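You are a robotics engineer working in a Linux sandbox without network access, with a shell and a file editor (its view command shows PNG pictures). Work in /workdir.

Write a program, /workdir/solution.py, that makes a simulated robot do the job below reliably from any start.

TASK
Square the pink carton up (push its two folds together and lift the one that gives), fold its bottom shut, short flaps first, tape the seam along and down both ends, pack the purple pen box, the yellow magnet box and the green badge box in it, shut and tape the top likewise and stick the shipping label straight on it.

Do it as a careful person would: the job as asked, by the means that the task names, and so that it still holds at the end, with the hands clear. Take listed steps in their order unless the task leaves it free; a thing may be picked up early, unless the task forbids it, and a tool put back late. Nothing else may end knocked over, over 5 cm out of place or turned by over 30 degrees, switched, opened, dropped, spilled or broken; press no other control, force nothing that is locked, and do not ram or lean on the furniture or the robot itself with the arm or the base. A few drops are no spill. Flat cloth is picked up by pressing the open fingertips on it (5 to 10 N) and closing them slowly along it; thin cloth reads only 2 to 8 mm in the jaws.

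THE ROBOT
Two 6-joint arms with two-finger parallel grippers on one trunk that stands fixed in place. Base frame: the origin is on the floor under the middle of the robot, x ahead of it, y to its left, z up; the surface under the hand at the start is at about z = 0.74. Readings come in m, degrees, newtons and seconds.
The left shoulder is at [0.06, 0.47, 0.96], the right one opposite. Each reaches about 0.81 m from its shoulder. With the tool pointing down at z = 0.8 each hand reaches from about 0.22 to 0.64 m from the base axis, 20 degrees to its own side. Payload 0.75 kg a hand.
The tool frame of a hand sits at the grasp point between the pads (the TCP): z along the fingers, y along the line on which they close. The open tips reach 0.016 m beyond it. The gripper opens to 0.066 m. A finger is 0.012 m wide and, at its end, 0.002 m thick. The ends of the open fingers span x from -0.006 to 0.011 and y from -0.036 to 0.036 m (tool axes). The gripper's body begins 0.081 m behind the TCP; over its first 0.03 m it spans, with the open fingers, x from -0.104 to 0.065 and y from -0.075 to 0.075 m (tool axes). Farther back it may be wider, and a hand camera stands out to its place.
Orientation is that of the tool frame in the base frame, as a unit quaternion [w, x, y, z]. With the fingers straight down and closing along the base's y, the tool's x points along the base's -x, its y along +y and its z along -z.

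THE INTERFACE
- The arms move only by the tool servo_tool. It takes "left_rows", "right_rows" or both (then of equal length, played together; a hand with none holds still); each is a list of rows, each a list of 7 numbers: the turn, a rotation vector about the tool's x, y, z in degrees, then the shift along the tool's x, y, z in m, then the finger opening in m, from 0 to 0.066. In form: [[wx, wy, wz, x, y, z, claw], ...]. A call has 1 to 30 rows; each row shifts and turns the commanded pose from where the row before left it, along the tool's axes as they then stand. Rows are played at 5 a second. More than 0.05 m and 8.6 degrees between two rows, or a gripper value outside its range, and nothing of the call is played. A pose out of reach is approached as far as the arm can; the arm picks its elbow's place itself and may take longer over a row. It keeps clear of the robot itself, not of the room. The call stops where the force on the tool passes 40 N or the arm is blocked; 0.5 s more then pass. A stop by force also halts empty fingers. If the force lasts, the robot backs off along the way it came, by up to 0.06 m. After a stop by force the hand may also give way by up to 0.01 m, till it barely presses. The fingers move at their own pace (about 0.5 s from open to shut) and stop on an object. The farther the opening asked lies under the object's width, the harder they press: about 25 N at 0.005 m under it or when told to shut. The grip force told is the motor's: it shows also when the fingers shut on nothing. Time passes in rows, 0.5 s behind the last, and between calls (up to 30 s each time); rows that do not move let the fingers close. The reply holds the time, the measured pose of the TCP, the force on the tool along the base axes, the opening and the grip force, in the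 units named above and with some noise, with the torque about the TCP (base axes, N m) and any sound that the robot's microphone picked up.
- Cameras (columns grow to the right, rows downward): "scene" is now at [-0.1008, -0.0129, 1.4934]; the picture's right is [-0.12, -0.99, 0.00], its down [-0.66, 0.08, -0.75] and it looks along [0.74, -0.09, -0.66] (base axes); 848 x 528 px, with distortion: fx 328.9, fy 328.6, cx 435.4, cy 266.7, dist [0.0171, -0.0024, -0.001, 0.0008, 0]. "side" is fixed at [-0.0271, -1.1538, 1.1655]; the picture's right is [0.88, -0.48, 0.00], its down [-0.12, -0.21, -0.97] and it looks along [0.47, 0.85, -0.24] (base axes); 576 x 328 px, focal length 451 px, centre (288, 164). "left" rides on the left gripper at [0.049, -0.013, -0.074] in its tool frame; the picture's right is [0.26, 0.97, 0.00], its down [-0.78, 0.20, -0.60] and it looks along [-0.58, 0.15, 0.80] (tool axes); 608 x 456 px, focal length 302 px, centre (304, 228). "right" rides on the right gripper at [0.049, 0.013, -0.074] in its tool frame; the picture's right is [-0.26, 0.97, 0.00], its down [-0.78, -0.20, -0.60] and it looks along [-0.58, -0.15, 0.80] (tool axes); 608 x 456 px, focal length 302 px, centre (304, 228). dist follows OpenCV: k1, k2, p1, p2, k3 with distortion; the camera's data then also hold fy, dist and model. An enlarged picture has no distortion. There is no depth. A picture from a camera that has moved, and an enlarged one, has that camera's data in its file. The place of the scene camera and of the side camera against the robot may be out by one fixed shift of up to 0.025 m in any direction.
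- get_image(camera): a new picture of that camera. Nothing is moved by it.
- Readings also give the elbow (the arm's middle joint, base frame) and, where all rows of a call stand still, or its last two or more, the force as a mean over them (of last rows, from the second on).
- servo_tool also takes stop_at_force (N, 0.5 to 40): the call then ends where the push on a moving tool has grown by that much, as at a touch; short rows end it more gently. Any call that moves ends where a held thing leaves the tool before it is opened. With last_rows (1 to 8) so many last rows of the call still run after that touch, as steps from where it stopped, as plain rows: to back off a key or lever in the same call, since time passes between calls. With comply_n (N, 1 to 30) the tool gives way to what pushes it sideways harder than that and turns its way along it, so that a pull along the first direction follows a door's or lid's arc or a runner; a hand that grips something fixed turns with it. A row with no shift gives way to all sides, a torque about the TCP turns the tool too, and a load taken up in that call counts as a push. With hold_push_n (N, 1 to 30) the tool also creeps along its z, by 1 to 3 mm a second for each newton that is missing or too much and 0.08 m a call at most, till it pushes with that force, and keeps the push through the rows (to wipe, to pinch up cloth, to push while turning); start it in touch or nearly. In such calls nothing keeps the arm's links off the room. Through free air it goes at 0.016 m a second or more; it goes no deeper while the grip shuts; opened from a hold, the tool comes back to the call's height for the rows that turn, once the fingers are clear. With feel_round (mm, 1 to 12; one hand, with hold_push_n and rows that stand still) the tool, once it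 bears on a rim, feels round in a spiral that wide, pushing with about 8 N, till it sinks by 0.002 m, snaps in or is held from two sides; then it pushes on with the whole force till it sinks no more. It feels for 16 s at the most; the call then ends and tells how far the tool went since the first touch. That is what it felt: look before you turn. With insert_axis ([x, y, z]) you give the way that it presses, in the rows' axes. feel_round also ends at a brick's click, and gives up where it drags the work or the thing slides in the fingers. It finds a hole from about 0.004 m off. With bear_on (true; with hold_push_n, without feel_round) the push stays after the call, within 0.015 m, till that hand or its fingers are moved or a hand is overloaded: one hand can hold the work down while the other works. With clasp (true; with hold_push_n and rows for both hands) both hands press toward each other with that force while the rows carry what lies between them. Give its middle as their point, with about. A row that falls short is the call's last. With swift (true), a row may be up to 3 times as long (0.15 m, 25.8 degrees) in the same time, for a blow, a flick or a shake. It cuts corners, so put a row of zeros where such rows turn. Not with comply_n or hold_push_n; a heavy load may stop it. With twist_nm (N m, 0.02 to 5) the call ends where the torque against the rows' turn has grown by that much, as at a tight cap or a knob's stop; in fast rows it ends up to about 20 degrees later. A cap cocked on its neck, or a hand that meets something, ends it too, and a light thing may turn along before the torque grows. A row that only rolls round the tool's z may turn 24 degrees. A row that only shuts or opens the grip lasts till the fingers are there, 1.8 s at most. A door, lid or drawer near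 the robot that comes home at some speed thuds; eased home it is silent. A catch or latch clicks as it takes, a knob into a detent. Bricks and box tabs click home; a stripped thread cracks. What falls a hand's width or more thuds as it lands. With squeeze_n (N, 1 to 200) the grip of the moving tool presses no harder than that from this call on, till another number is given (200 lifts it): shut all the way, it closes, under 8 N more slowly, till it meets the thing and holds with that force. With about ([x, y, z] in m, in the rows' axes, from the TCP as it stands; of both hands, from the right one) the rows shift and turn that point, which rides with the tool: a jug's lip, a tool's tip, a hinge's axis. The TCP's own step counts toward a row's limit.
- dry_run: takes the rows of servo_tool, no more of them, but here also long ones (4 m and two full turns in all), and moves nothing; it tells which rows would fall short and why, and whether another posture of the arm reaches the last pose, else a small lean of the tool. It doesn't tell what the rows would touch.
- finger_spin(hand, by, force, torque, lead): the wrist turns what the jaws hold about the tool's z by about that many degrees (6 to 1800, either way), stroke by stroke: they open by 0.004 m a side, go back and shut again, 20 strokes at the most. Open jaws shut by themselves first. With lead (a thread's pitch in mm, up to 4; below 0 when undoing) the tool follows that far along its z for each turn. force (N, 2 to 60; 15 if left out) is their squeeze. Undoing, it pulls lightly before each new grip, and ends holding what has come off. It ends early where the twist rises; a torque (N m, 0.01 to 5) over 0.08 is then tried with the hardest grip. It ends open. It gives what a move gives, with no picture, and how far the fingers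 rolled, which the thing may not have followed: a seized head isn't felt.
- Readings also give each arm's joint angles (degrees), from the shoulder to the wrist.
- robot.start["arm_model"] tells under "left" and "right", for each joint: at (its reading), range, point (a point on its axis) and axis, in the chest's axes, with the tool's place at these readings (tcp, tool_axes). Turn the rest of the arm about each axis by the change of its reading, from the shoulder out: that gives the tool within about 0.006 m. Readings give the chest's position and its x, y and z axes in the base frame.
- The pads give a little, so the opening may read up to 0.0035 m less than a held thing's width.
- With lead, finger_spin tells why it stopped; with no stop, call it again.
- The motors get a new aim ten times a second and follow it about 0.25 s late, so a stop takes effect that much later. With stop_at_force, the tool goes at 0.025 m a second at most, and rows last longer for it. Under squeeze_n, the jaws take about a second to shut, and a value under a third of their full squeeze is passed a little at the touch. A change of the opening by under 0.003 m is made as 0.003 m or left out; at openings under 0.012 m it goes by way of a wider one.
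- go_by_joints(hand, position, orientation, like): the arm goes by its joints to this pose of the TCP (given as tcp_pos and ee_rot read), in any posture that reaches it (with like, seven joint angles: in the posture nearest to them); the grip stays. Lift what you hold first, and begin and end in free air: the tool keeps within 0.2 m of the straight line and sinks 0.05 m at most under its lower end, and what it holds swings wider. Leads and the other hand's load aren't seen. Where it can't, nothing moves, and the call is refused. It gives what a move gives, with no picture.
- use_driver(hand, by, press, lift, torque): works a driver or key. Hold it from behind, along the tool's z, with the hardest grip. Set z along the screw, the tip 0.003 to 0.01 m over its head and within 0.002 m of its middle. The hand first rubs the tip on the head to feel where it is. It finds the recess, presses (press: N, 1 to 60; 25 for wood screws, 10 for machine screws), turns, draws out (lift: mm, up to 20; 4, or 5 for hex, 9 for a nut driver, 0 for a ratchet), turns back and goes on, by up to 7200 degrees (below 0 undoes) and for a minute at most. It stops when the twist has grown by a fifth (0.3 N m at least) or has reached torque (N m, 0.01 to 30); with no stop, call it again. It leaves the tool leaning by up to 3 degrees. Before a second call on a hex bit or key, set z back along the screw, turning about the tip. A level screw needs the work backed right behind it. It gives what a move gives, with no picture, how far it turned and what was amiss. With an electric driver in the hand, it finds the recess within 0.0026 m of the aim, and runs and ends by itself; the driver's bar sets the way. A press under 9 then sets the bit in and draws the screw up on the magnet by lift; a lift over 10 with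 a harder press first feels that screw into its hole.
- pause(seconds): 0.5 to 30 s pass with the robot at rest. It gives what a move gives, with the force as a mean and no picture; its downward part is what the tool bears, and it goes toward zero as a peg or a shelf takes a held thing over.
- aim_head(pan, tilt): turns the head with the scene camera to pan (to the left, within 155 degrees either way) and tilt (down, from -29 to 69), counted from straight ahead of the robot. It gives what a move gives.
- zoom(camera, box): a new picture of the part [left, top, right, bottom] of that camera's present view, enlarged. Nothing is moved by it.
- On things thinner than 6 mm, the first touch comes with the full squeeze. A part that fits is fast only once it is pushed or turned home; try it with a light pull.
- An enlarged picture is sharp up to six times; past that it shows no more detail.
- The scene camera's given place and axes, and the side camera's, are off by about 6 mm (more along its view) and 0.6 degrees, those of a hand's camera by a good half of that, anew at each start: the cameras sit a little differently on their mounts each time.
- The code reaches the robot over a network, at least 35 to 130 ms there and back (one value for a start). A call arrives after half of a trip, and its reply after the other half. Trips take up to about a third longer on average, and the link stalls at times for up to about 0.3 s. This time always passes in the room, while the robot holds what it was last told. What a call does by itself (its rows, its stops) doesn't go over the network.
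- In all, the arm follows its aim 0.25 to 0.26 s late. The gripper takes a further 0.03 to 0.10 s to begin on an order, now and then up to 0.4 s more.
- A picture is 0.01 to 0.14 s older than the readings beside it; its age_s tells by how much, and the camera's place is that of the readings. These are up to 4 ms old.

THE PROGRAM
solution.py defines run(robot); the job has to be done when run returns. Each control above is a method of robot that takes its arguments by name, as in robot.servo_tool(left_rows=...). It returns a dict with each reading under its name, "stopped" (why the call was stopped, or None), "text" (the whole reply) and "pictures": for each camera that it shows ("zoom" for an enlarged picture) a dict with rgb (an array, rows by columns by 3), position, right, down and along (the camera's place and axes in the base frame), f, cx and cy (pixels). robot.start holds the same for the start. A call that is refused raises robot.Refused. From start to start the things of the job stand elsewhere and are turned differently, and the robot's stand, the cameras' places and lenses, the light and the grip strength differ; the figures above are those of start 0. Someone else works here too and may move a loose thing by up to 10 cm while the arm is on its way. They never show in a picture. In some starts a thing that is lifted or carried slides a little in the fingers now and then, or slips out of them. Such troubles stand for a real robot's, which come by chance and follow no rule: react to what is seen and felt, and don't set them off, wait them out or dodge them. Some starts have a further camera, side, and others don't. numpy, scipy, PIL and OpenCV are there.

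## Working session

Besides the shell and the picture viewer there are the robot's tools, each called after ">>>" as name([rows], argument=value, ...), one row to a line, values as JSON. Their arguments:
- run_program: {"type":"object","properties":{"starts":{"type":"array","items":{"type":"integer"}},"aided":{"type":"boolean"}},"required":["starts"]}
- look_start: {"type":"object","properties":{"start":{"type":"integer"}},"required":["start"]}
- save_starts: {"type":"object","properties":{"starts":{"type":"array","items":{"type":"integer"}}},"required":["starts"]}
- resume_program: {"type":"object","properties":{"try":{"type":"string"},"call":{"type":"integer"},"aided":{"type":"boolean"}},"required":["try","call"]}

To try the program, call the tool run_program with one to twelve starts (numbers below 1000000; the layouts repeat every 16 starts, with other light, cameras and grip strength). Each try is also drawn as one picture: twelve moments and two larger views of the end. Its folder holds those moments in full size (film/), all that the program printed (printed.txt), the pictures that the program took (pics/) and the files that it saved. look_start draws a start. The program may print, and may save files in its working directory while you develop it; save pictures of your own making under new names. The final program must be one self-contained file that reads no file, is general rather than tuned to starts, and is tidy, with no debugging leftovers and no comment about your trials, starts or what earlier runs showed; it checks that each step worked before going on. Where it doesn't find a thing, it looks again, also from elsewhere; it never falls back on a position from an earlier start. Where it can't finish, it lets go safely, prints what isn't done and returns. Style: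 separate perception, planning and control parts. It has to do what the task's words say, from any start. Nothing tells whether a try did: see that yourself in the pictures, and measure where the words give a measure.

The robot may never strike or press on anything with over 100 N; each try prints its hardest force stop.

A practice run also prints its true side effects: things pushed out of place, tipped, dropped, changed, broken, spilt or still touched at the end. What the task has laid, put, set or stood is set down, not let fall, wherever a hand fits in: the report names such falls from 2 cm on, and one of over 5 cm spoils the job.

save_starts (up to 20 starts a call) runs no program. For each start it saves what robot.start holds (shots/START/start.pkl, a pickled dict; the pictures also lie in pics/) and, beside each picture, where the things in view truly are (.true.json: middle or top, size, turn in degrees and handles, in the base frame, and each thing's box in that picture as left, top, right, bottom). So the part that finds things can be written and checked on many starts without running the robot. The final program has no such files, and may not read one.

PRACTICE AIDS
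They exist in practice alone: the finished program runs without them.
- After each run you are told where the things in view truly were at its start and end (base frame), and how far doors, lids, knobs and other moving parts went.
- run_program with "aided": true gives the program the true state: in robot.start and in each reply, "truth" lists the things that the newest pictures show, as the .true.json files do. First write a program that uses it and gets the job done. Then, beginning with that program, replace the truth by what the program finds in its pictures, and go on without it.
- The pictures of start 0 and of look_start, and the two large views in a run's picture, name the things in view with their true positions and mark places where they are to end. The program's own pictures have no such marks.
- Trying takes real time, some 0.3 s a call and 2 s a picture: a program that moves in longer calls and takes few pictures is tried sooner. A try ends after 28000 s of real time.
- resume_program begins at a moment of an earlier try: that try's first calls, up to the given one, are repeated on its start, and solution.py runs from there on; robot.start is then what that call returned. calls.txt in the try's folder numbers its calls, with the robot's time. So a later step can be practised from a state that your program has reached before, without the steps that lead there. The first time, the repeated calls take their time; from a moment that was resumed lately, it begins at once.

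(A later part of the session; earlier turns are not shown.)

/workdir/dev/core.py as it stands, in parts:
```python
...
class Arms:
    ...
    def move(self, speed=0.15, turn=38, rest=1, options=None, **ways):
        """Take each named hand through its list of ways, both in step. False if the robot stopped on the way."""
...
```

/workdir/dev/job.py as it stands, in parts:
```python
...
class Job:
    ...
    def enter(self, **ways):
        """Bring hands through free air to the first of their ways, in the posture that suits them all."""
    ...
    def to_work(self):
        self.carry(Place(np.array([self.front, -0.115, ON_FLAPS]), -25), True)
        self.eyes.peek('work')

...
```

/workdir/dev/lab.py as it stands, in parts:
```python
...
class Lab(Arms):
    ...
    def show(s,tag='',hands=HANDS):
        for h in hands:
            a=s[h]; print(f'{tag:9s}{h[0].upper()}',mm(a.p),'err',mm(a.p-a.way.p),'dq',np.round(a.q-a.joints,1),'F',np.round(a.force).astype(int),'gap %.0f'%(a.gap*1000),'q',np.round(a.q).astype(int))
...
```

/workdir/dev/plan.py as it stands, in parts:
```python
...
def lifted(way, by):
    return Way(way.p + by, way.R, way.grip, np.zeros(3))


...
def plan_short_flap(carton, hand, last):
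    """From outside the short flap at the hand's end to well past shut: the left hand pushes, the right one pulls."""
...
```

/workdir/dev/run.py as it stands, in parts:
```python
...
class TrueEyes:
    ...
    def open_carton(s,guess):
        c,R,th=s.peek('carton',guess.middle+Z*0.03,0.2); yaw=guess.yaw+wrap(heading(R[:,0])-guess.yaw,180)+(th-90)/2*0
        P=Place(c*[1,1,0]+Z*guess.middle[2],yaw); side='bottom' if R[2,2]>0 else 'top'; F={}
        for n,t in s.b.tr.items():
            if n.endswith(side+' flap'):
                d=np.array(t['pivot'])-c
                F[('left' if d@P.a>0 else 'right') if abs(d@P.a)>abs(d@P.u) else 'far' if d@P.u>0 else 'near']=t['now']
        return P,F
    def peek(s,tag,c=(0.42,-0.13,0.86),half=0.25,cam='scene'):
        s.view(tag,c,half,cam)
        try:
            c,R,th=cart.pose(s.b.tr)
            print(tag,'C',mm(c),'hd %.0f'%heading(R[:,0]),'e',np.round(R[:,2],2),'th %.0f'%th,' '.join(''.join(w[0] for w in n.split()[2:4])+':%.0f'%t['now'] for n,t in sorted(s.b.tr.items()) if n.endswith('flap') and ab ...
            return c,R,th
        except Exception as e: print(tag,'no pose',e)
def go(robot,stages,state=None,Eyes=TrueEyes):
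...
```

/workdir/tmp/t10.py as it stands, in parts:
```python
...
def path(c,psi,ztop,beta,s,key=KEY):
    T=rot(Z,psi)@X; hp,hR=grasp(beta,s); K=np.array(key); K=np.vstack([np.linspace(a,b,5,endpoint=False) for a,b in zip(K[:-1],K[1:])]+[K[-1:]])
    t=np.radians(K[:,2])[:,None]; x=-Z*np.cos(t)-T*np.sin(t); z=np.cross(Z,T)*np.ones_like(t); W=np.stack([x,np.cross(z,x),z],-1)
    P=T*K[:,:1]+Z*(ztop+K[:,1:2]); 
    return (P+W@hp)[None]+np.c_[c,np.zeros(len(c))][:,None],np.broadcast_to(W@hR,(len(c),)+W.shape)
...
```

```bash
cd /workdir; cat dev/job.py; cat dev/run.py; cat dev/go.sh dev/pr.sh dev/tail.sh
```

```text
from plan import *

# ----------------------------------------------------------------- the job

HOME = {hand: Way(np.array([0.33, 0.47 * s, 1.09]), leaning(X, 12), OPEN, np.zeros(3)) for hand, s in HANDS.items()}


def require(condition, trouble):
    if not condition:
        raise Trouble(trouble)


class Job:
    def __init__(self, arms, eyes):
        self.arms, self.eyes = arms, eyes

    # ---- moves that every step uses

    def enter(self, **ways):
        """Bring hands through free air to the first of their ways, in the posture that suits them all."""
        for hand, w in ways.items():
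            posture, room = best_posture(hand, w)
            print('   room', hand, round(room))
            require(posture is not None, f'the {hand} arm does not reach its work')
            require(self.arms.jump(hand, w[0].p, w[0].R, posture), f'the {hand} arm was stopped on its way')
        self.arms.move(**{hand: w[0] for hand, w in ways.items()})
        self.arms.settle(*ways)

    def home(self, *hands):
        for hand in hands:
            arm = self.arms[hand]
            arm.contact, arm.load = Z * TIP, []
            self.arms.jump(hand, HOME[hand].p, HOME[hand].R, [0, 0, 90, 0, 70, 0])

    def bear(self, *hands, rounds=3, most=0.012):
        """Shift the hands' ways along their push to where they meet the work, so that the push is as planned."""
        for _ in range(rounds):
            arms = [self.arms[hand] for hand in hands]
            past = np.mean([(arm.tip - arm.way.p - arm.way.R @ arm.contact) @ unit(arm.way.push) for arm in arms])
            print('   bear', hands, round(past * 1000))
            if abs(past) < 0.002:
                break
            step = np.clip(past, -most, most)
            self.arms.move(**{arm.hand: Way(arm.way.p + unit(arm.way.push) * step) for arm in arms}, speed=0.05)

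    def ease(self, *hands):
        return self.arms.move(**{hand: Way(push=np.zeros(3)) for hand in hands})

    # ---- the steps

    def survey(self):
        self.home(*HANDS)
        self.eyes.calibrate()
        self.front = max(0.40, self.eyes.table_edge() + 0.095)
        self.boxes = {name: self.eyes.box(name) for name in BOXES}
        self.label = self.eyes.label()
        self.gun = self.eyes.gun()

    def obstacles(self, but):
        feeder = Place(self.label.at(0.012), self.label.yaw), (0.145, 0.12)
        return [(box, BOXES[name]) for name, box in self.boxes.items() if name != but] + [feeder]

    def pick(self, name, pitch):
        """Take a box in the left hand; gives the box's frame, and the pitch and roll of the hand on it."""
        for attempt in range(5):
            box, lean, roll = choose_box_grip(self.boxes[name], BOXES[name], self.obstacles(name), pitch)
            self.enter(left=[plan_box_grip(box, lean, roll, above, OPEN) for above in (0.09, 0)])
            seen = self.boxes[name] = self.eyes.box_under_hand(name, box)
            if np.linalg.norm(seen.middle - box.middle) > 0.025 or abs(wrap(seen.yaw - box.yaw, 90)) > 12:
                continue
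            box = Place(seen.middle, box.yaw + wrap(seen.yaw - box.yaw, 90))
            self.arms.move(left=plan_box_grip(box, lean, roll, 0.045))
            self.arms.settle('left')
            if self.arms.move(left=plan_box_grip(box, lean, roll, -0.002), speed=0.07):
                self.arms.fingers('left', SHUT, 12)
                print('   gap', self.arms['left'].gap)
                if self.arms['left'].gap > BOXES[name][1] - 0.008:
                    return box, lean, roll
            self.arms.fingers('left', OPEN)
            self.arms.shift('left', Z * 0.09)
        raise Trouble(f'the {name} box could not be picked up')

    def clear_table(self):
        for name in sorted(BOXES, key=lambda name: -self.boxes[name].middle[1]):
            if outline(self.boxes[name], BOXES[name])[:, 1].min() > 0.21:
                continue
            box, lean, roll = self.pick(name, 0)
            spot = plan_parking(box, BOXES[name], self.obstacles(name))
            self.arms.move(left=[plan_box_grip(box, lean, roll, 0.055), plan_box_grip(spot, lean, roll, 0.055),
                                 plan_box_grip(spot, lean, roll, 0.012)], turn=60)
            self.arms.move(left=plan_box_grip(spot, lean, roll, -0.003), speed=0.04)
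            self.arms.fingers('left', OPEN)
            self.arms.shift('left', Z * 0.09)
            self.boxes[name] = spot
        self.home('left')

    def place_flat(self):
        goal = Place(np.array([self.front, -0.11, TABLE]), -90)
        for attempt in range(4):
            self.flat = flat = self.eyes.flat_carton()
            print('   flat', flat)
            if np.linalg.norm(flat.middle - goal.middle) < 0.015 and abs(flat.yaw - goal.yaw) < 4:
                return
            path = [flat.toward(goal, t) for t in np.linspace(0, 1, 5)]
            self.enter(**{hand: [plan_drag(flat, hand, 0.09), plan_drag(flat, hand), plan_drag(goal, hand)] for hand in HANDS})
            self.arms.move(**{hand: [plan_drag(flat, hand, 0.015), plan_drag(flat, hand, 0, -Z * 9)] for hand in HANDS})
            self.arms.move(**{hand: [plan_drag(at, hand, 0, -Z * 9) for at in path] for hand in HANDS}, speed=0.06, turn=15)
            self.arms.move(**{hand: [plan_drag(goal, hand, 0.003), plan_drag(goal, hand, 0.09)] for hand in HANDS})
            self.home(*HANDS)
        raise Trouble('the flat carton could not be drawn into place')

    def square(self):
        arms, flat = self.arms, self.flat
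        u, span = flat.u, LENGTH + WIDTH + CARD
        for hand in HANDS:
            arms[hand].contact = fold_contact(hand)
        fold = flat.at(-LENGTH / 2 - CARD / 2, 0, 0.004)
        far = fold + u * span + Z * 0.005
        self.enter(left=[plan_fold(flat, 'left', fold - u * 0.02 + Z * z, lean) for z, lean in ((0.09, 20), (0, 10), (0, 47))],
                   right=[plan_fold(flat, 'right', far + u * 0.02 + Z * z, 10) for z in (0.09, 0)])
        arms.move(left=plan_fold(flat, 'left', fold - u * 0.018 + Z * 0.015, 10), right=plan_fold(flat, 'right', far + u * 0.018 + Z * 0.015, 10))
        arms.settle(*HANDS)
        arms.move(left=plan_fold(flat, 'left', fold - u * 0.018, 10, -Z * 2), right=plan_fold(flat, 'right', far + u * 0.018, 10, -Z * 1), speed=0.05)
        arms.move(left=plan_fold(flat, 'left', fold, 10, u * 6 - Z * 1.5), right=plan_fold(flat, 'right', far, 10, -u * 6), speed=0.04)

        def press(tilt, force, more):
            way = u * cosd(tilt) + Z * sind(tilt)
            arms.move(left=plan_fold(flat, 'left', fold, 23.6 + tilt + more, way * force - Z * 1.5),
                      right=plan_fold(flat, 'right', fold + rot(flat.a, -tilt) @ (far - fold), 17.4 - tilt + more, -way * force),
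                      speed=0.06, turn=15)

            return np.linalg.norm(arms['right'].tip - arms['left'].tip)

        shut = press(10, 6, -12)
        sweeps = [(force, more * sign) for force, sign in ((9, 1), (10.5, -1), (12, 1)) for more in (-9, -6, -3, 0, 3, 6, 9)]
        require(any(press(12, force, more) < shut - 0.011 for force, more in sweeps), 'the carton does not open')

        for angle in (45, 60, 75, 92):
            share = min(1, (angle - 25) / 55)
            moved = fold + u * 0.06 * share
            arms.move(left=plan_fold(flat, 'left', moved, 38 + 9 * share, u * 5 - Z * 1.5),
                      right=plan_corner(flat, moved, angle, -u * 3 - Z * angle / 30), speed=0.08, rest=0)
        self.moved = moved + u * ((arms['left'].tip - moved) @ u)

    def overbend(self):
        arms, flat, moved, u = self.arms, self.flat, self.moved, self.flat.u
        arms.move(right=plan_corner(flat, moved, 94, -u * 2 - Z * 7), speed=0.06)
        arms.show('92'); self.eyes.peek('92')
        left = arms['left'].way
        arms.move(left=[lifted(left, -u * 0.04), lifted(left, -u * 0.12 + Z * 0.2)])
        arms.move(right=plan_corner(flat, moved, 106, -u * 1 - Z * 9), speed=0.05)
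        arms.show('106', ['right']); self.eyes.peek('106')
        arms.move(right=[plan_corner(flat, moved + u * 0.01, angle, -Z * 8) for angle in (120, 130, 138)], speed=0.06)
        arms.show('over', ['right'])
        self.eyes.peek('over')
        arms.call('pause', seconds=4)
        arms.move(right=[lifted(plan_corner(flat, moved, angle, 0), (u + Z) * off)
                         for angle, off in ((130, 0.01), (115, 0.02), (100, 0.03), (85, 0.05))], speed=0.1)
        self.home(*HANDS)
        self.eyes.peek('free')

    def clasp(self, middle, axis, half, turn, tilt, force=0.0):
        return {hand: plan_clasp(middle, axis, half, turn, hand, tilt, force) for hand in HANDS}

    def stand_up(self):
        arms, tube = self.arms, self.eyes.lying_tube()
        require(tube.middle[2] > 0.815, 'the tube is not square')
        half, middle = (LENGTH + CARD * 2) / 2, tube.at(z=0.008)
        high = Place(np.array([self.front, -0.1, 0.95]), -88)
        stand = Place(np.array([self.front, -0.085, ON_FLAPS]), -70)
        steps = [self.clasp(*step) for step in (
            (middle + Z * 0.13, tube.u, half + 0.05, 0, 15), (middle, tube.u, half + 0.025, 0, 15), (middle, tube.u, half, 0, 15, 5),
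            (middle + Z * 0.04, tube.u, half, 0, 10, 5), (high.middle, high.u, half, 0, 0, 5), (high.middle, high.u, half, -90, 0, 5),
            (stand.at(z=0.02), stand.u, half, -90, 0, 5), (stand.middle, stand.u, half, -90, 0, 5),
            (stand.middle, stand.u, half + 0.035, -90, 0), (stand.at(z=0.16), stand.u, half + 0.06, -90, 20))]

        def ways(first, last):
            return {hand: [step[hand] for step in steps[first:last + 1]] for hand in HANDS}

        self.enter(**ways(0, 9))
        arms.move(**ways(1, 1))
        arms.settle(*HANDS)
        arms.move(**ways(2, 2), speed=0.04)
        self.bear(*HANDS)
        arms.show('clasp'); self.eyes.peek('clasp')
        arms.move(**ways(3, 6), speed=0.08, turn=30)
        arms.move(**ways(7, 7), speed=0.03)
        arms.show('down'); self.eyes.peek('down')
        arms.move(**ways(8, 9), speed=0.1)
        self.home(*HANDS)
        self.carton = stand

    def carry(self, goal, flare):
        """Pinch both long flaps, draw the carton to goal and, if asked, bend the flaps outward."""
        arms = self.arms
        carton, flaps = self.eyes.open_carton(self.carton)
        now = {hand: float(np.clip(-flaps[hand], -10, 35)) for hand in HANDS}
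        path = [carton.toward(goal, t) for t in np.linspace(0, 1, 5)]
        self.enter(**{hand: [lifted(plan_pinch(carton, hand, now[hand], OPEN), Z * 0.06), plan_pinch(carton, hand, now[hand]),
                             plan_pinch(goal, hand, 48)] for hand in HANDS})
        arms.move(**{hand: plan_pinch(carton, hand, now[hand]) for hand in HANDS}, speed=0.08)
        arms.move(**{hand: Way(grip=SHUT) for hand in HANDS}, rest=5, options={'squeeze_n': 12})
        arms.show('pinch'); self.eyes.peek('pinch')
        arms.move(**{hand: [lifted(plan_pinch(at, hand, now[hand]), Z * 0.004) for at in path] + [plan_pinch(goal, hand, now[hand])]
                     for hand in HANDS}, speed=0.08, turn=25)
        arms.show('moved'); self.eyes.peek('moved')
        arms.move(**{hand: Way(grip=0.02) for hand in HANDS}, options={'squeeze_n': 200})
        if flare:
            arms.move(**{hand: [plan_pinch(goal, hand, angle, 0.02, 0.008, angle / 14) for angle in (25, 50)] for hand in HANDS},
                      speed=0.06, rest=8)
            arms.show('flare'); self.eyes.peek('flare')
        arms.move(**{hand: [plan_pinch(goal, hand, 24, 0.05), lifted(plan_pinch(goal, hand, 24), Z * 0.06)] for hand in HANDS}, speed=0.08)
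        self.home(*HANDS)
        self.carton = goal

    def to_work(self):
        self.carry(Place(np.array([self.front, -0.115, ON_FLAPS]), -25), True)
        self.eyes.peek('work')

    def shut_short(self, near=152):
        arms = self.arms
        self.carton = carton = self.eyes.open_carton(self.carton)[0]
        ways = {'left': plan_short_flap(carton, 'left', near), 'right': plan_short_flap(carton, 'right', 152)}
        self.enter(**{hand: [lifted(w[0], Z * 0.04)] + w for hand, w in ways.items()})
        arms.move(**ways, speed=0.06)
        arms.show('short'); self.eyes.peek('short')
        arms.call('pause', seconds=20)
        arms.move(**{hand: [lifted(w[4], Z * 0.005), lifted(w[3], Z * 0.015), lifted(w[3], Z * 0.11)] for hand, w in ways.items()}, speed=0.08)
        self.home(*HANDS)

    def shut_long(self):
        arms = self.arms
        self.carton = carton = self.eyes.open_carton(self.carton)[0]
        ways = {hand: plan_long_flap(carton, hand) for hand in HANDS}
        self.enter(**{hand: [lifted(w[0], Z * 0.06)] + w for hand, w in ways.items()})
        arms.move(**{hand: w[:2] for hand, w in ways.items()}, speed=0.06)
        for k in (2, 3, 4):
            arms.move(**{hand: w[k] for hand, w in ways.items()}, speed=0.06)
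            arms.show(str(k)); self.eyes.peek(str(k))
        arms.call('pause', seconds=10)
        arms.move(**{hand: [lifted(w[3], Z * 0.01), lifted(w[2], Z * 0.02), lifted(w[1], Z * 0.06)] for hand, w in ways.items()}, speed=0.08)
        self.home(*HANDS)
        self.eyes.peek('long')
from lab import *
import job, plan
from plan import *
class TrueEyes:
    """Takes the pictures, answers from the truth, and keeps both for work on the vision."""
    def __init__(s,b): s.b=b; s.k=0
    def keep(s,tag,pic,**more):
        pickle.dump(dict(tag=tag,pic=pic,truth=s.b.tr,arms={h:(s.b[h].p,s.b[h].R,s.b[h].q,s.b[h].gap) for h in HANDS},**more),open(f'v{s.b.n:03d}_{tag}.pkl','wb'))
    def view(s,tag,P,half,cam='scene'):
        p=s.b.zoom(cam,np.array(P),half); s.keep(tag,p); return p
    def calibrate(s):
        s.b.call('aim_head',pan=0,tilt=50); s.keep('all',s.b.image('scene'))
    def table_edge(s): return 0.28
    def thing(s,word): return [t for n,t in s.b.seen.items() if word in n][0]
    def box(s,name):
        t=s.thing(name); return Place(np.array(t['centre']),t['yaw'])
    def box_under_hand(s,name,guess):
        s.keep('hand_'+name,s.b.image('left')); return s.box(name)
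    def label(s):
        t=s.thing('label'); return Place(np.array(t['centre']),t['yaw']+90)
    def gun(s):
        try: P,R=geo.gunpose(s.thing('gun')); return Place(P,heading(R[:,0]))
        except IndexError: return Place(geo.GUN_P,10)
    def flat_carton(s):
        s.view('flat',[0.45,-0.19,0.74],0.24); c,R,th=cart.pose(s.b.tr); u=unit(R[:,0]*[1,1,0])
        return Place((c-u*0.085)*[1,1,0]+Z*TABLE,heading(u))
    def lying_tube(s):
        c,R,th=s.peek('tube'); return Place(c,heading(R[:,0]))
    def flaps(s,R):
        e=R[:,2]; side='bottom' if e[2]>0 else 'top'; out={}
        return side
    def open_carton(s,guess):
        c,R,th=s.peek('carton',guess.middle+Z*0.03,0.2); yaw=guess.yaw+wrap(heading(R[:,0])-guess.yaw,180)+(th-90)/2*0
        P=Place(c*[1,1,0]+Z*guess.middle[2],yaw); side='bottom' if R[2,2]>0 else 'top'; F={}
        for n,t in s.b.tr.items():
            if n.endswith(side+' flap'):
                d=np.array(t['pivot'])-c
                F[('left' if d@P.a>0 else 'right') if abs(d@P.a)>abs(d@P.u) else 'far' if d@P.u>0 else 'near']=t['now']
        return P,F
    def peek(s,tag,c=(0.42,-0.13,0.86),half=0.25,cam='scene'):
        s.view(tag,c,half,cam)
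        try:
            c,R,th=cart.pose(s.b.tr)
            print(tag,'C',mm(c),'hd %.0f'%heading(R[:,0]),'e',np.round(R[:,2],2),'th %.0f'%th,' '.join(''.join(w[0] for w in n.split()[2:4])+':%.0f'%t['now'] for n,t in sorted(s.b.tr.items()) if n.endswith('flap') and abs(t['now'])>2))
            return c,R,th
        except Exception as e: print(tag,'no pose',e)
def go(robot,stages,state=None,Eyes=TrueEyes):
    b=Lab(robot,state); j=job.Job(b,Eyes(b))
    j.__dict__.update(b.mem.get('job',{})); j.eyes.__dict__.update(b.mem.get('eyes',{})); b.pics.update(b.mem.get('pics',{})); b.seen={**b.mem.get('seen',{}),**b.seen}
    def mark(name):
        b.mem.update(job={k:v for k,v in j.__dict__.items() if k not in('arms','eyes','mark')},eyes={k:v for k,v in j.eyes.__dict__.items() if k not in ('b','arms')},pics=b.pics,seen=b.seen); b.mark(name)
    j.mark=mark
    for i,st in enumerate(stages):
        name=st if isinstance(st,str) else st.__name__
        try: getattr(j,st)() if isinstance(st,str) else st(j)
        except Trouble as e: print('TROUBLE',name,e); j.eyes.peek('trouble'); return
        except Exception as e:
            import traceback; print('CRASH',repr(e),[(f.name,f.lineno) for f in traceback.extract_tb(e.__traceback__)][-3:]); return
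        mark(name)
#!/bin/bash
# usage: go.sh "stage stage" [RUN/mark]   -> writes solution.py
cd /workdir; st=$(for s in $1; do echo -n "'$s',"; done)
S=None; [ -n "$2" ] && S="'$(ls /workdir/runs/${2%/*}_*/${2#*/}.pkl | head -1)'"
cat > solution.py <<F
import sys; sys.path.insert(0,'/workdir/dev')
from run import *
def run(robot): go(robot,[$st],$S${3:+,$3})
F
#!/bin/bash
# what the reply cut off
d=$(ls -d /workdir/runs/* | tail -1); n=$(wc -c < $d/printed.txt); head -c $((n>2000 ? n-1950 : 0)) $d/printed.txt | grep -v "${1:-^zzz}" | cut -c1-150
#!/bin/bash
# usage: tail.sh N COLS W [glob]
cd /workdir; d=$(ls -d runs/* | tail -1)
python3 dev/sheet.py ${2:-3} ${3:-510} $(ls $d/pics/${4:-*zoom.png} | tail -$1)
```

```bash
cd /workdir; cat dev/lab.py dev/cart.py dev/gunx.py dev/geo.py dev/cam.py dev/sheet.py dev/tp.py; ls runs | tail -12; cat runs/060*/printed.txt | head -60; cat runs/058*/printed.txt | head -80
```

```text
from core import *
import pickle, json
import cart, gunx, geo
np.set_printoptions(precision=3,suppress=True,linewidth=200)
mm=lambda v:np.round(np.asarray(v)*1000).astype(int)
class Lab(Arms):
    def __init__(s,robot,state=None):
        super().__init__(robot); s.n=0; s.mem={}; s.pics={}; s.tr={t['name']:t for t in robot.start.get('truth',[])}; s.seen=dict(s.tr); s.t=0
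        if state:
            d=pickle.load(open(state,'rb')); s.n,s.mem=d['n'],d['mem']
            if 'arm' in d: s.arm=d['arm']
            else:
                for h in HANDS:
                    s[h].aim=d['cmd'][h]; s[h].grip=d['grip'][h]; s[h].way=Way(*d['cmd'][h],d['grip'][h],np.zeros(3))
    def mark(s,name):
        pickle.dump(dict(arm=s.arm,n=s.n,mem=s.mem),open(name+'.pkl','wb')); print('MARK',name,'call',s.n,'t',s.t)
    def call(s,name,**kw):
        k=len(s.sounds); r=super().call(name,**kw); s.n+=1; s.t=r.get('t',s.t)
        if 'truth' in r: s.tr={t['name']:t for t in r['truth']}; s.seen.update(s.tr)
        if r.get('stopped'): print('   STOP',r['stopped'][:150])
        odd=[l[:160] for l in r['text'].split('\n') if name in('servo_tool','go_by_joints') and not l.startswith(('left_','right_','chest','head','t:','left joints','right joints','stops so far','stopped'))]
        if odd: print('   NOTE',odd)
        return r
    def pos(s,h): return s[h].p
    def ori(s,h): return s[h].R
    def show(s,tag='',hands=HANDS):
        for h in hands:
            a=s[h]; print(f'{tag:9s}{h[0].upper()}',mm(a.p),'err',mm(a.p-a.way.p),'dq',np.round(a.q-a.joints,1),'F',np.round(a.force).astype(int),'gap %.0f'%(a.gap*1000),'q',np.round(a.q).astype(int))
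    def image(s,cam):
        p=s.call('get_image',camera=cam)['pictures'][cam]; s.pics[cam]=p; return p
    def zoom(s,cam,P,half):
        if cam not in s.pics: s.pics[cam]=s.robot.start['pictures'][cam] if cam in s.robot.start.get('pictures',{}) else s.image(cam)
        p=s.pics[cam]; d=np.array(P)-p['position']; k=p['f']/(d@p['along'])
        u,v=p['cx']+k*d@p['right'], p['cy']+k*d@p['down']
        H,W=p['rgb'].shape[:2]; hh=min(half*k,H/2-1); w=hh*W/H
        u=np.clip(u,w,W-w); v=np.clip(v,hh,H-hh)
        return s.call('zoom',camera=cam,box=[int(u-w),int(v-hh),int(u+w),int(v+hh)])['pictures']['zoom']
    def look(s,*a,**k): return cart.look(s,*a,**k)
from bot import *
from geo import *
def model(th):
    t=np.radians(th); d=np.array([np.cos(t),np.sin(t),0]); n=np.array([-np.sin(t),np.cos(t),0])
    W={'front':-0.085*d-0.002*Y,'back':0.085*d+0.002*Y,'left':-0.12*X+0.002*n,'right':0.12*X-0.002*n}
    m={}
    for k,p in W.items():
        m['pink carton' if k=='front' else f'pink carton {k} wall']=('centre',p)
        e=0.0515 if k in('front','back') else 0.0465
        m[f'pink carton {k} top flap']=('pivot',p-Z*e); m[f'pink carton {k} bottom flap']=('pivot',p+Z*e)
    return m
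def pose(tr):
    """centre, axes (u, front->back, toward the BOTTOM flaps), theta"""
    th=[t['now'] if 'back' not in n else 180-t['now'] for n,t in tr.items() if n.startswith('pink') and n.endswith('wall')]
    th=th[0] if th else 90
    m=model(th); A=np.array([v[1] for n,v in m.items() if n in tr]); B=np.array([tr[n][v[0]] for n,v in m.items() if n in tr])
    R=Rot.align_vectors(B-B.mean(0),A-A.mean(0))[0].as_matrix(); c=B.mean(0)-R@A.mean(0)
    return c,R,th
def look(b,tag='',c=(0.44,-0.1,0.87),half=0.24,cam='scene'):
    b.zoom(cam,np.array(c),half)
    try:
        c,R,th=pose(b.tr)
        print(tag,'C',c,'hd %.0f'%np.degrees(np.arctan2(R[1,0],R[0,0])),'e',R[:,2],'th %.1f'%th,' '.join(''.join(w[0] for w in n.split()[2:4])+':%.0f'%t['now'] for n,t in sorted(b.tr.items()) if n.endswith('flap') and abs(t['now'])>2))
        return c,R,th
    except Exception as e: print(tag,'no pose',e)
from bot import *
from geo import *
def gunname(b): return [n for n in b.tr if 'gun' in n][0]
def inhand(b):
    t=b.tr[gunname(b)]; R=b.ori('right'); p=b.pos('right')
    c=R.T@(t['centre']-p); h=R.T@(t['handles'][0]-p)
    d=c-h; x=unit(d+Y*0.0175); y=unit(-Y+x*x[1]); G=np.column_stack([x,y,np.cross(x,y)])
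    return h+G@[0.235,-0.033,0],G
def truegun(b,T):
    """roller, tilt; assumes the gun's plane is upright"""
    t=b.tr[gunname(b)]; c=np.array(t['centre']); h=np.array(t['handles'][0]); d=c-h
    tilt=np.degrees(np.arctan2(-d@T,-d[2])-np.arctan2(0.0175,0.0935))
    x=unit(d)*1.0; z=unit(np.cross(np.cross(d,np.cross(Z,T)),d)); x=rot(z,-np.degrees(np.arctan2(0.0175,0.0935)))@x; y=np.cross(z,x)
    return h+x*0.235-y*0.033,tilt,np.degrees(np.arcsin(z[2]))
def handfor(gp,gR,P,T,tilt):
    """hand pose with roller at P, travel T, handle leaning forward by tilt"""
    x=-Z*np.cos(np.radians(tilt))-T*np.sin(np.radians(tilt)); z=np.cross(Z,T); W=np.column_stack([x,np.cross(z,x),z])
    R=W@gR.T; return P-R@gp,R
def roller(b,gp): return b.pos('right')+b.ori('right')@gp
def grasp(beta,xg=-0.2,depth=0.004):
    b=np.radians(beta); z=np.array([np.cos(b),0,-np.sin(b)]); x=np.array([np.sin(b),0,np.cos(b)])
    return np.array([xg,0.033,0])+z*depth,frame(z,x=x)
from kin import *
def boxpts(lo,hi,step=0.012):
    ax=[np.linspace(a,b,max(2,int(np.ceil((b-a)/step))+1)) for a,b in zip(lo,hi)]
    G=np.stack(np.meshgrid(*ax,indexing='ij'),-1).reshape(-1,3)
    return G[(np.isclose(G,lo)|np.isclose(G,hi)).any(1)]
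_cache={}
def handparts(h,gap):
    key=(h,round(gap,3))
    if key in _cache: return _cache[key]
    parts={}
    # z, x lo, x hi, inner y, outer y (from the tip's inner face)
    prof=np.array([[0.016,-0.004,0.009,0,0.002],[0,-0.011,0.014,0.002,0.010],[-0.02,-0.02,0.021,0.004,0.020],[-0.036,-0.028,0.027,0.006,0.026],[-0.052,-0.028,0.027,0.008,0.028],[-0.058,-0.021,0.021,0.008,0.028],[-0.072,-0.021,0.021,0.008,0.028]])
    F=[]
    for z in np.linspace(0.016,-0.072,15):
        a=[np.interp(-z,-prof[:,0],prof[:,k]) for k in range(1,5)]
        for s in (-1,1):
            for x in np.linspace(a[0],a[1],4):
                for y in a[2:]: F.append([x,s*(gap/2+y),z])
    F=np.array(F); parts['tip']=F[F[:,2]>-0.001]; parts['finger']=F[F[:,2]<=-0.001]
    parts['rail']=np.vstack([boxpts([-0.022,-0.076,-0.10],[0.022,0.076,-0.072]),boxpts([-0.038,-0.035,-0.10],[0.034,0.035,-0.085])])
    yc=-0.013*SIDE[h]
    parts['cam']=boxpts([0.04,yc-0.013,-0.088],[0.065,yc+0.013,-0.063])
    D=boxpts([-0.021,-0.022,-0.012],[0.021,0.022,0.012])@rot(Y,30).T+[-0.086,0,-0.111]
    parts['d405']=np.vstack([D,boxpts([-0.075,-0.012,-0.135],[-0.04,0.012,-0.115])])
    parts['motor']=np.vstack([boxpts([-0.042,-0.02,-0.135],[0.02,0.02,-0.10]),boxpts([-0.035,-0.035,-0.215],[0.035,0.035,-0.135],0.02)])
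    _cache[key]=parts; return parts
def armpts(h,p,R,gap,near=None):
    out={k:p+v@R.T for k,v in handparts(h,gap).items()}
    q=ik(h,p,R,near)
    if q is not None:
        _,_,e,w=fk(h,q); d=unit(e-w); a=unit(np.cross(d,Z+1e-3)); c=np.cross(d,a)
        ring=np.array([a*np.cos(t)+c*np.sin(t) for t in np.arange(8)*np.pi/4])
        out['forearm']=np.vstack([w+d*s+ring*(0.038 if s<0.11 else 0.025) for s in np.arange(0,0.3,0.025)])
    return out,q
class Box:
    def __init__(s,c,R,size): s.c=np.array(c,float); s.R=R if np.ndim(R) else rot(Z,R); s.h=np.array(size,float)/2
    def dist(s,P):
        d=np.abs((P-s.c)@s.R)-s.h
        return np.linalg.norm(np.maximum(d,0),axis=1)+np.minimum(d.max(1),0)
    def pts(s,step=0.012): return s.c+boxpts(-s.h,s.h,step)@s.R.T
    def moved(s,p,R): return Box(p+R@s.c,R@s.R,s.h*2)
class Cyl:
    def __init__(s,c,R,r,hh): s.c=np.array(c,float); s.R=R; s.r=r; s.hh=hh
    def dist(s,P):
        L=(P-s.c)@s.R; d=np.stack([np.hypot(L[:,0],L[:,1])-s.r,np.abs(L[:,2])-s.hh],1)
        return np.linalg.norm(np.maximum(d,0),axis=1)+np.minimum(d.max(1),0)
    def pts(s,step=0.012):
        return s.c+np.array([[s.r*np.cos(t),s.r*np.sin(t),z] for t in np.linspace(0,2*np.pi,max(10,int(6.3*s.r/step)),endpoint=False) for z in np.linspace(-s.hh,s.hh,5)])@s.R.T
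    def moved(s,p,R): return Cyl(p+R@s.c,R@s.R,s.r,s.hh)
I3=np.eye(3)
GUN={'roller':Cyl([0,0,0],I3,0.012,0.026),'roll':Cyl([-0.107,0.0615,0],I3,0.054,0.025),'handle':Box([-0.235,0.033,0],I3,[0.12,0.024,0.038]),
     'blade':Box([-0.015,0.019,0],I3,[0.004,0.014,0.05]),'plate':Box([-0.10,0.035,-0.028],I3,[0.19,0.05,0.003])}
GUN_P,GUN_R=np.array([0.642,-0.541,0.769]),rot(Z,10)
def gun_at(p,R): return {k:v.moved(p,R) for k,v in GUN.items()}
def room(tr=None):
    o={'table':Box([0.62,-0.1,0.69],I3,[0.7,1.6,0.1]),'card':Box([0.871,-0.289,0.873],rot(Z,-8)@rot(Y,27),[0.005,0.42,0.3])}
    o.update(gun_at(GUN_P,GUN_R))
    for n,t in (tr or {}).items():
        if n.endswith(' box'): o[n]=Box(t['centre'],t['yaw'],t['size'])
        if n=='shipping label':
            R=rot(Z,t['yaw']); o['feeder']=Box(np.array(t['centre'])+R@[0,0.026,-0.038],R,[0.12,0.118,0.075]); o['label']=Box(t['centre'],R,[0.076,0.114,0.002])
    return o
def clear(parts,obs,lim=0.015,skip=()):
    out=[]
    for a,P in parts.items():
        for n,o in obs.items():
            if (a,n) in skip: continue
            d=o.dist(P).min()
            if d<lim: out.append((round(d*1000),a,n))
    return sorted(out)
def between(A,B):
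    from scipy.spatial import cKDTree
    best=(9,)
    for b,Q in B.items():
        t=cKDTree(Q)
        for a,P in A.items(): best=min(best,(t.query(P)[0].min(),a,b))
    return (round(best[0]*1000),)+best[1:]
def draw(groups,out='/workdir/tmp/s.png',scale=700,c=(0.42,-0.15,0.9)):
    from PIL import Image,ImageDraw
    W=520; im=Image.new('RGB',(3*W,W*len(groups)),'white'); d=ImageDraw.Draw(im)
    for r,g in enumerate(groups):
        for k,(u,v) in enumerate([(-Y,-X),(-Y,-Z),(X,-Z)]):
            for P,col in g:
                for x,y in zip((P-c)@u*scale,(P-c)@v*scale):
                    if abs(x)<W/2 and abs(y)<W/2: d.rectangle([k*W+W/2+x,r*W+W/2+y,k*W+W/2+x+1,r*W+W/2+y+1],fill=col)
    im.save(out)
def truth(i):
    import json; d={}
    for c in ['scene','left','right','side']:
        for t in json.load(open(f'/workdir/shots/{i}/pics/000_{c}.true.json'))['things']: d[t['name']]=t
    if 'pink carton' not in d:
        t=d['pink carton inside']; d['pink carton']=dict(centre=list(np.array(t['top'])+rot(Z,t['yaw'])@Y*0.0445),yaw=t['yaw'])
    return d
def lean(d,deg): return np.asarray(d)*np.sin(np.radians(deg))-Z*np.cos(np.radians(deg))
def gunpose(t):
    R=rot(Z,t['yaw']); return np.array(t['centre'])+R@[0.1415,-0.0505,0],R
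import json, numpy as np, cv2
from PIL import Image
def load(path):
    p=json.load(open(path[:-4]+'.json'))
    for k in ('position','right','down','along'): p[k]=np.array(p[k])
    p['rgb']=np.array(Image.open(path).convert('RGB')); return p
def ray(p,u,v):
    x,y=(u-p['cx'])/p['f'],(v-p['cy'])/p.get('fy',p['f'])
    if 'dist' in p:
        x,y=cv2.undistortPoints(np.array([[[x,y]]],float),np.eye(3),np.array(p['dist'],float))[0,0]
    return p['right']*x+p['down']*y+p['along']
def onz(p,u,v,z):
    d=ray(p,u,v); return p['position']+d*(z-p['position'][2])/d[2]
def proj(p,P):
    d=np.atleast_2d(P)-p['position']; c=np.stack([d@p['right'],d@p['down'],d@p['along']],1)
    K=np.array([[p['f'],0,p['cx']],[0,p.get('fy',p['f']),p['cy']],[0,0,1]])
    return cv2.projectPoints(c,np.zeros(3),np.zeros(3),K,np.array(p.get('dist',[0]*5),float))[0][:,0]
def ortho(p,z,x0,x1,y0,y1,res=0.0005):
    xs=np.arange(x1,x0,-res); ys=np.arange(y1,y0,-res)
    XX,YY=np.meshgrid(xs,ys,indexing='ij'); P=np.stack([XX,YY,np.full_like(XX,z)],-1).reshape(-1,3)
    uv=proj(p,P).reshape(len(xs),len(ys),2).astype(np.float32)
    im=cv2.remap(p['rgb'],uv[...,0],uv[...,1],cv2.INTER_LINEAR)
    return im
def grid(im,x0,x1,y0,y1,res,step=0.02):
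    im=im.copy()
    for x in np.arange(np.ceil(x0/step)*step,x1,step):
        r=int((x1-x)/res); o=im.copy(); cv2.line(o,(0,r),(im.shape[1],r),(0,0,255),1); im=cv2.addWeighted(im,.7,o,.3,0); cv2.putText(im,'%.2f'%x,(0,r),0,0.35,(255,0,0))
    for y in np.arange(np.ceil(y0/step)*step,y1,step):
        c=int((y1-y)/res); o=im.copy(); cv2.line(o,(c,0),(c,im.shape[0]),(0,0,255),1); im=cv2.addWeighted(im,.7,o,.3,0); cv2.putText(im,'%.2f'%y,(c-15,10),0,0.35,(255,0,0))
    return im
import sys
from PIL import Image, ImageDraw
import os
def sheet(paths,out,cols=2,w=760):
    ims=[Image.open(p).convert('RGB') for p in paths]
    ims=[i.resize((w,int(i.height*w/i.width)),Image.LANCZOS) for i in ims]
    h=max(i.height for i in ims); rows=(len(ims)+cols-1)//cols
    S=Image.new('RGB',(cols*w,rows*h))
    for k,i in enumerate(ims):
        d=ImageDraw.Draw(i); d.rectangle([0,0,110,12],fill=(0,0,0)); d.text((2,0),os.path.basename(paths[k])[:-4],fill=(255,255,0))
        S.paste(i,((k%cols)*w,(k//cols)*h))
    S.save(out)
if __name__=='__main__':
    sheet(sys.argv[3:],'/workdir/tmp/s.png',int(sys.argv[1]),int(sys.argv[2]))
from cart import *
from gunx import *
class Tp:
    def __init__(s,b):
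        s.b=b; s.gp,s.gR,s.c,s.u=[b.mem[k] for k in ('gp','gR','c','u')]; s.a=np.cross(Z,s.u); s.B=np.array([s.u,s.a,Z]); s.cam='side'; s.at=0.0; s.half=0.16
        s.cm=s.B@(b.cmd['right'][0]+b.cmd['right'][1]@s.gp-s.c); print('cmd roller',s.cm)
    def go(s,d,tilt,tag,v=0.03,**kw):
        b=s.b; s.cm+=np.array(d)/1000
        b.move(right=handfor(s.gp,s.gR,s.c+s.B.T@s.cm,-s.u,tilt),hold=2,v=v,w=12,**kw)
        return s.see(tag)
    def see(s,tag):
        b=s.b
        b.zoom(s.cam,s.c+s.u*s.at+Z*0.04,s.half); cc,R,th=pose(b.tr); P,tl,ro=truegun(b,-s.u); I=lambda v:np.round(s.B@v*1000).astype(int)
        print(tag,'true',I(P-cc),'read',I(roller(b,s.gp)-cc),'cmd',I(s.c+s.B.T@s.cm-cc),'F',np.round(s.B@b.force('right')).astype(int),'tilt %.0f roll %.0f'%(tl,ro),'mv',I(cc-s.c)[:2],' '.join('%.0f'%t['now'] for n,t in sorted(b.tr.items()) if n.endswith('flap') and ('front' in n or 'back' in n) and abs(t['now'])>5),*[n for n in b.tr if not n.startswith('pink') and 'box' not in n and 'gun' not in n and 'label' not in n])
        return s.B@(P-cc)*1000
049_start4
050_start11
051_start15
052_start15
053_start15
054_start15
055_start15
056_start15
057_start15
058_start15
059_start15
060_start15
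carton C [ 406 -113  876] hd -27 e [ 0. -0.  1.] th 90 fb:-20
   room left 21
   room right 32
short    L [317 -78 920] err [-16  -4   1] dq [ 1.3 -0.3  0.2  0.7  0.7  0.1] F [-4  5  3] gap 30 q [65 46 46 -2 74 38]
short    R [ 502 -167  917] err [ 14 -10  15] dq [-1.7 -1.2 -0.6 -0.3 -0.4 -0.3] F [-5 -2 10] gap 30 q [34 34 68  0 70 63]
short C [ 387 -135  875] hd 1 e [-0.    0.05  1.  ] th 17 bb:-33 bt:-19 fb:-19 lb:2 rb:14
MARK sh call 126 t 221.1
carton C [401 -41 876] hd -13 e [ 0.04 -0.05  1.  ] th 90 fb:-14
   room left 35
   room right 26
2        L [381  28 990] err [-16 -10  -4] dq [ 2.  -0.   0.7 -0.1 -0.1 -0.2] F [-2  2  0] gap 50 q [  36   26   89   72   61 -105]
2        R [ 359 -107  993] err [-6  3 -1] dq [ 0.6  0.   0.1 -0.1  0.3 -0.3] F [-2 -3 -1] gap 50 q [  36    4  122   92   38 -115]
2 C [452 -55 877] hd -19 e [0. 0. 1.] th 36 bb:-24 bt:-6 fb:-14 rb:3
3        L [379  12 968] err [-14  -6  -8] dq [ 1.5  0.2  0.8 -0.6 -0.1  0. ] F [-3  3  1] gap 50 q [ 40  28  85  62  57 -96]
3        R [362 -90 970] err [-7  2 -5] dq [ 0.7  0.1  0.5 -0.5 -0.3 -0. ] F [-2 -2  0] gap 50 q [ 39   7 116  77  32 -99]
3 C [505 -59 877] hd -21 e [0.   0.01 1.  ] th 41 bb:-24 bt:-6 fb:-14 rb:3
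4        L [388  16 929] err [ -4   5 -16] dq [ 0.2  0.5  1.2 -1.7 -0.4 -0.2] F [-3  4  0] gap 50 q [ 41  31  82  50  55 -88]
4        R [367 -87 934] err [ -4  -3 -11] dq [ 0.1  0.7  0.7 -1.   0.2  0.2] F [-2 -3  0] gap 50 q [ 41  12 112  58  30 -82]
4 C [508 -60 876] hd -23 e [0. 0. 1.] th 46 bb:-24 bt:-6 fb:-14 rb:3
/workdir/dev/cart.py:17: UserWarning: Optimal rotation is not uniquely or poorly defined for the given sets of vectors.
  R=Rot.align_vectors(B-B.mean(0),A-A.mean(0))[0].as_matrix(); c=B.mean(0)-R@A.mean(0)
long C [445  -6 876] hd 0 e [0. 0. 1.] th 90 fb:-14
MARK shut_long call 143 t 254.2
carton C [ 406 -113  876] hd -27 e [ 0. -0.  1.] th 90 fb:-20
   room left 27
   room right 15
0        L [274   5 993] err [-2  2 -1] dq [ 0.2 -0.3  0.5 -0.  -0.1  0.1] F [-1 -1  1] gap 20 q [ 78  13  98 -52  47  81]
0        R [ 565 -150  997] err [ 1  0 -5] dq [ 0.1  0.8 -0.4 -0.1  0.4 -0.1] F [6 4 1] gap 20 q [34 36 51 -4 71 63]
0 C [ 406 -114  876] hd -27 e [-0. -0.  1.] th 90 bb:-20 fb:-20
1        L [306 -12 992] err [-2  1 -2] dq [ 0.2 -0.2  0.5  0.3  0.  -0.1] F [-4  5  0] gap 20 q [ 75  18  92 -49  46  75]
1        R [ 538 -134  998] err [ 0  1 -7] dq [-0.   0.5  0.4  0.4 -0.6 -0.1] F [7 2 1] gap 20 q [36 33 57 -2 70 65]
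1 C [ 399 -111  876] hd -27 e [-0. -0.  1.] th 88 bb:-20 fb:-20 lb:5 rb:8
2        L [333 -30 973] err [-8 -1 -2] dq [ 0.6 -0.3  0.7  0.6 -0.3 -0. ] F [-5  5  3] gap 20 q [ 71  24  85 -43  45  68]
2        R [ 500 -115  980] err [-1  2 -2] dq [ 0.1  0.2  0.4  0.2 -0.6  0.1] F [7 0 2] gap 20 q [38 30 64  2 67 66]
2 C [ 407 -116  876] hd -26 e [-0. -0.  1.] th 86 bb:-20 fb:-20 lb:35 rb:53
3        L [351 -36 945] err [ 0 -1  4] dq [-0.1 -0.3 -0.   0.1 -0.6 -0. ] F [0 0 6] gap 20 q [ 68  28  81 -37  44  62]
3        R [ 487 -109  939] err [-4  2 -4] dq [ 0.4 -0.1  0.8 -0.2 -0.6  0.6] F [1 2 5] gap 20 q [38 31 70  6 62 64]
3 C [ 408 -116  876] hd -27 e [-0. -0.  1.] th 88 bb:-20 bt:3 fb:-20 lb:88 rb:90
4        L [342 -32 922] err [-4  0  1] dq [ 0.2 -0.2 -0.1  0.9  0.6 -0.8] F [3 0 7] gap 20 q [ 67  32  75 -23  52  50]
4        R [ 495 -117  916] err [ 0 -3 -5] dq [-0.2  0.3  0.4 -0.2 -0.   0.1] F [-3  3  3] gap 20 q [36 33 70  9 61 60]
4 C [ 408 -117  876] hd -27 e [-0. -0.  1.] th 88 bb:-20 bt:2 fb:-20 lb:138 rb:119
5        L [342 -32 921] err [-2  0  5] dq [ 0.2 -0.7  0.3  0.2 -0.2 -0.3] F [4 1 7] gap 20 q [ 66  33  72 -19  55  47]
5        R [ 514 -134  904] err [  9 -15  -1] dq [-1.6 -0.2  0.5 -0.6 -0.2  0.4] F [-7  0  4] gap 20 q [34 35 70  9 59 59]
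5 C [ 407 -118  876] hd -28 e [-0. -0.  1.] th 88 bb:-20 fb:-20 lb:141 rb:155
hold     L [328 -18 918] err [ -5   7 -11] dq [-0.   0.1  1.2  1.9  0.1 -0.4] F [ 0 -1  3] gap 20 q [ 71  26  91 -48  40  77]
hold     R [ 488 -113 1050] err [-2 -1 -3] dq [ 0.  -0.6  1.5 -0.1 -0.7 -0.4] F [-3 -3 -2] gap 20 q [38 31 49  6 83 65]
hold C [384 -91 876] hd -20 e [ 0. -0.  1.] th 88 bb:-20 fb:-20 lb:122 rb:96
MARK shut_short call 135 t 223.1
   room right 19
1        R [ 355 -211  996] err [-1  0 -3] dq [ 0.   0.4  0.1  0.2  0.3 -0.4] F [-2 -1 -1] gap 35 q [  23   -9  143  115   42 -136]
1 C [382 -92 877] hd -21 e [-0.  0.  1.] th 88 bb:-20 fb:-18 lb:122 rb:96
2        R [ 369 -182  987] err [-3 -1 -7] dq [ 0.1  0.4  0.3 -1.1 -0.1  0.5] F [-3 -4 -1] gap 35 q [  29   -6  135  104   31 -123]
2 C [391 -81 881] hd -18 e [0.02 0.05 1.  ] th 88 bb:-16 fb:-12 lb:126 rb:96
3        R [ 380 -168  964] err [ -1  -5 -12] dq [-0.4  0.8  0.7 -0.8 -0.3  0. ] F [-3 -6  0] gap 35 q [ 33  -1 128  81  24 -99]
3 C [399 -72 881] hd -17 e [0.02 0.06 1.  ] th 88 bb:-13 bt:4 fb:-10 lb:128 rb:96
4        R [ 379 -161  931] err [ -5  -5 -14] dq [-0.2  0.9  0.8 -1.2  0.7  0.2] F [-4 -5  5] gap 35 q [ 36   4 121  44  26 -62]
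4 C [399 -62 876] hd -18 e [ 0. -0.  1.] th 88 bb:-14 bt:3 fb:-14 lb:124 rb:96
1        L [383  20 990] err [2 4 2] dq [-0.5 -0.3 -0.1  0.6  0.5 -0.7] F [1 0 1] gap 66 q [ 62  19  88 -35  43  55]
1 C [400 -60 876] hd -18 e [-0. -0.  1.] th 88 bb:-13 bt:3 fb:-14 lb:86 rb:95
2        L [ 370  -13 1002] err [10 12 -3] dq [-1.3 -0.1  0.3  0.2  1.3 -0.1] F [-1 11 -1] gap 66 q [ 66  24  77 -34  52  56]
2 C [400 -59 884] hd -16 e [-0.02 -0.08  1.  ] th 88 bb:19 fb:-10 ft:-4 lb:86 rb:95
3        L [340 -52 994] err [-6  1 -1] dq [ 0.7 -0.  -0.   0.1  1.1 -0.2] F [ 0 10  1] gap 66 q [ 71  28  71 -35  54  58]
3 C [386 -60 876] hd -4 e [-0.  0.  1.] th 88 bb:50 fb:-10 lb:86 rb:95
4        L [334 -68 969] err [-2  3 -4] dq [ 0.1 -0.1  0.5  0.5  0.5 -0.5] F [1 6 4] gap 66 q [ 72  32  70 -36  53  60]
4 C [384 -60 876] hd -4 e [-0.  0.  1.] th 89 bb:74 fb:-10 lb:88 rb:95
5        L [332 -71 949] err [-3  4  4] dq [ 0.2 -0.9  0.5  0.6  0.9 -0.7] F [-3  6 21] gap 66 q [ 72  34  71 -38  50  64]
5 C [382 -59 876] hd -3 e [ 0. -0.  1.] th 89 bb:90 fb:-10 lb:93 rb:95
MARK shut_long call 160 t 253.8
```

```bash
cd /workdir; ls runs/060*/ runs/060*/film runs/060*/pics; cat runs/060*/calls.txt | tail -20 | cut -c1-200
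```

```text
runs/060_start15/:
calls.txt
film
film.png
pics
printed.txt
sh.pkl
shut_long.pkl
solution.py
v116_carton.pkl
v122_short.pkl
v127_carton.pkl
v134_2.pkl
v136_3.pkl
v138_4.pkl
v143_long.pkl

runs/060_start15/film:
00_182s.png
01_182s.png
02_193s.png
03_193s.png
04_214s.png
05_214s.png
06_226s.png
07_226s.png
08_246s.png
09_246s.png
10_254s.png
11_254s.png

runs/060_start15/pics:
145_zoom.json
145_zoom.png
146_zoom.json
146_zoom.png
153_zoom.json
153_zoom.png
159_zoom.json
159_zoom.png
167_zoom.json
167_zoom.png
169_zoom.json
169_zoom.png
171_zoom.json
171_zoom.png
177_zoom.json
177_zoom.png
124 217.0 s servo_tool
125 219.2 s go_by_joints
126 221.1 s go_by_joints
127 221.2 s zoom
128 223.5 s go_by_joints
129 226.1 s go_by_joints
130 227.3 s servo_tool
131 228.3 s servo_tool
132 231.1 s servo_tool
133 232.5 s servo_tool
134 232.6 s zoom
135 234.1 s servo_tool
136 234.1 s zoom
137 235.6 s servo_tool
138 235.7 s zoom
139 246.3 s pause
140 249.3 s servo_tool
141 251.6 s go_by_joints
142 254.2 s go_by_joints
143 254.3 s zoom
```

```bash
cd /workdir; cat > solution.py <<'F'
import sys; sys.path.insert(0,'/workdir/dev')
from run import *
def sh(j):
    arms=j.arms
    j.carton=carton=j.eyes.open_carton(j.carton)[0]
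    ways = {'left': plan_short_flap(carton, 'left', 133), 'right': plan_short_flap(carton, 'right', 152)}
    j.enter(**{hand: [lifted(w[0], Z * 0.04)] + w for hand, w in ways.items()})
    j.eyes.peek('in')
    for k in range(6):
        arms.move(**{h:w[k] for h,w in ways.items()},speed=0.06)
        arms.show(str(k)); j.eyes.peek(str(k))
def run(robot): go(robot,[sh],'/workdir/runs/057_start15/to_work.pkl')
F
```

```text
(no output)
```

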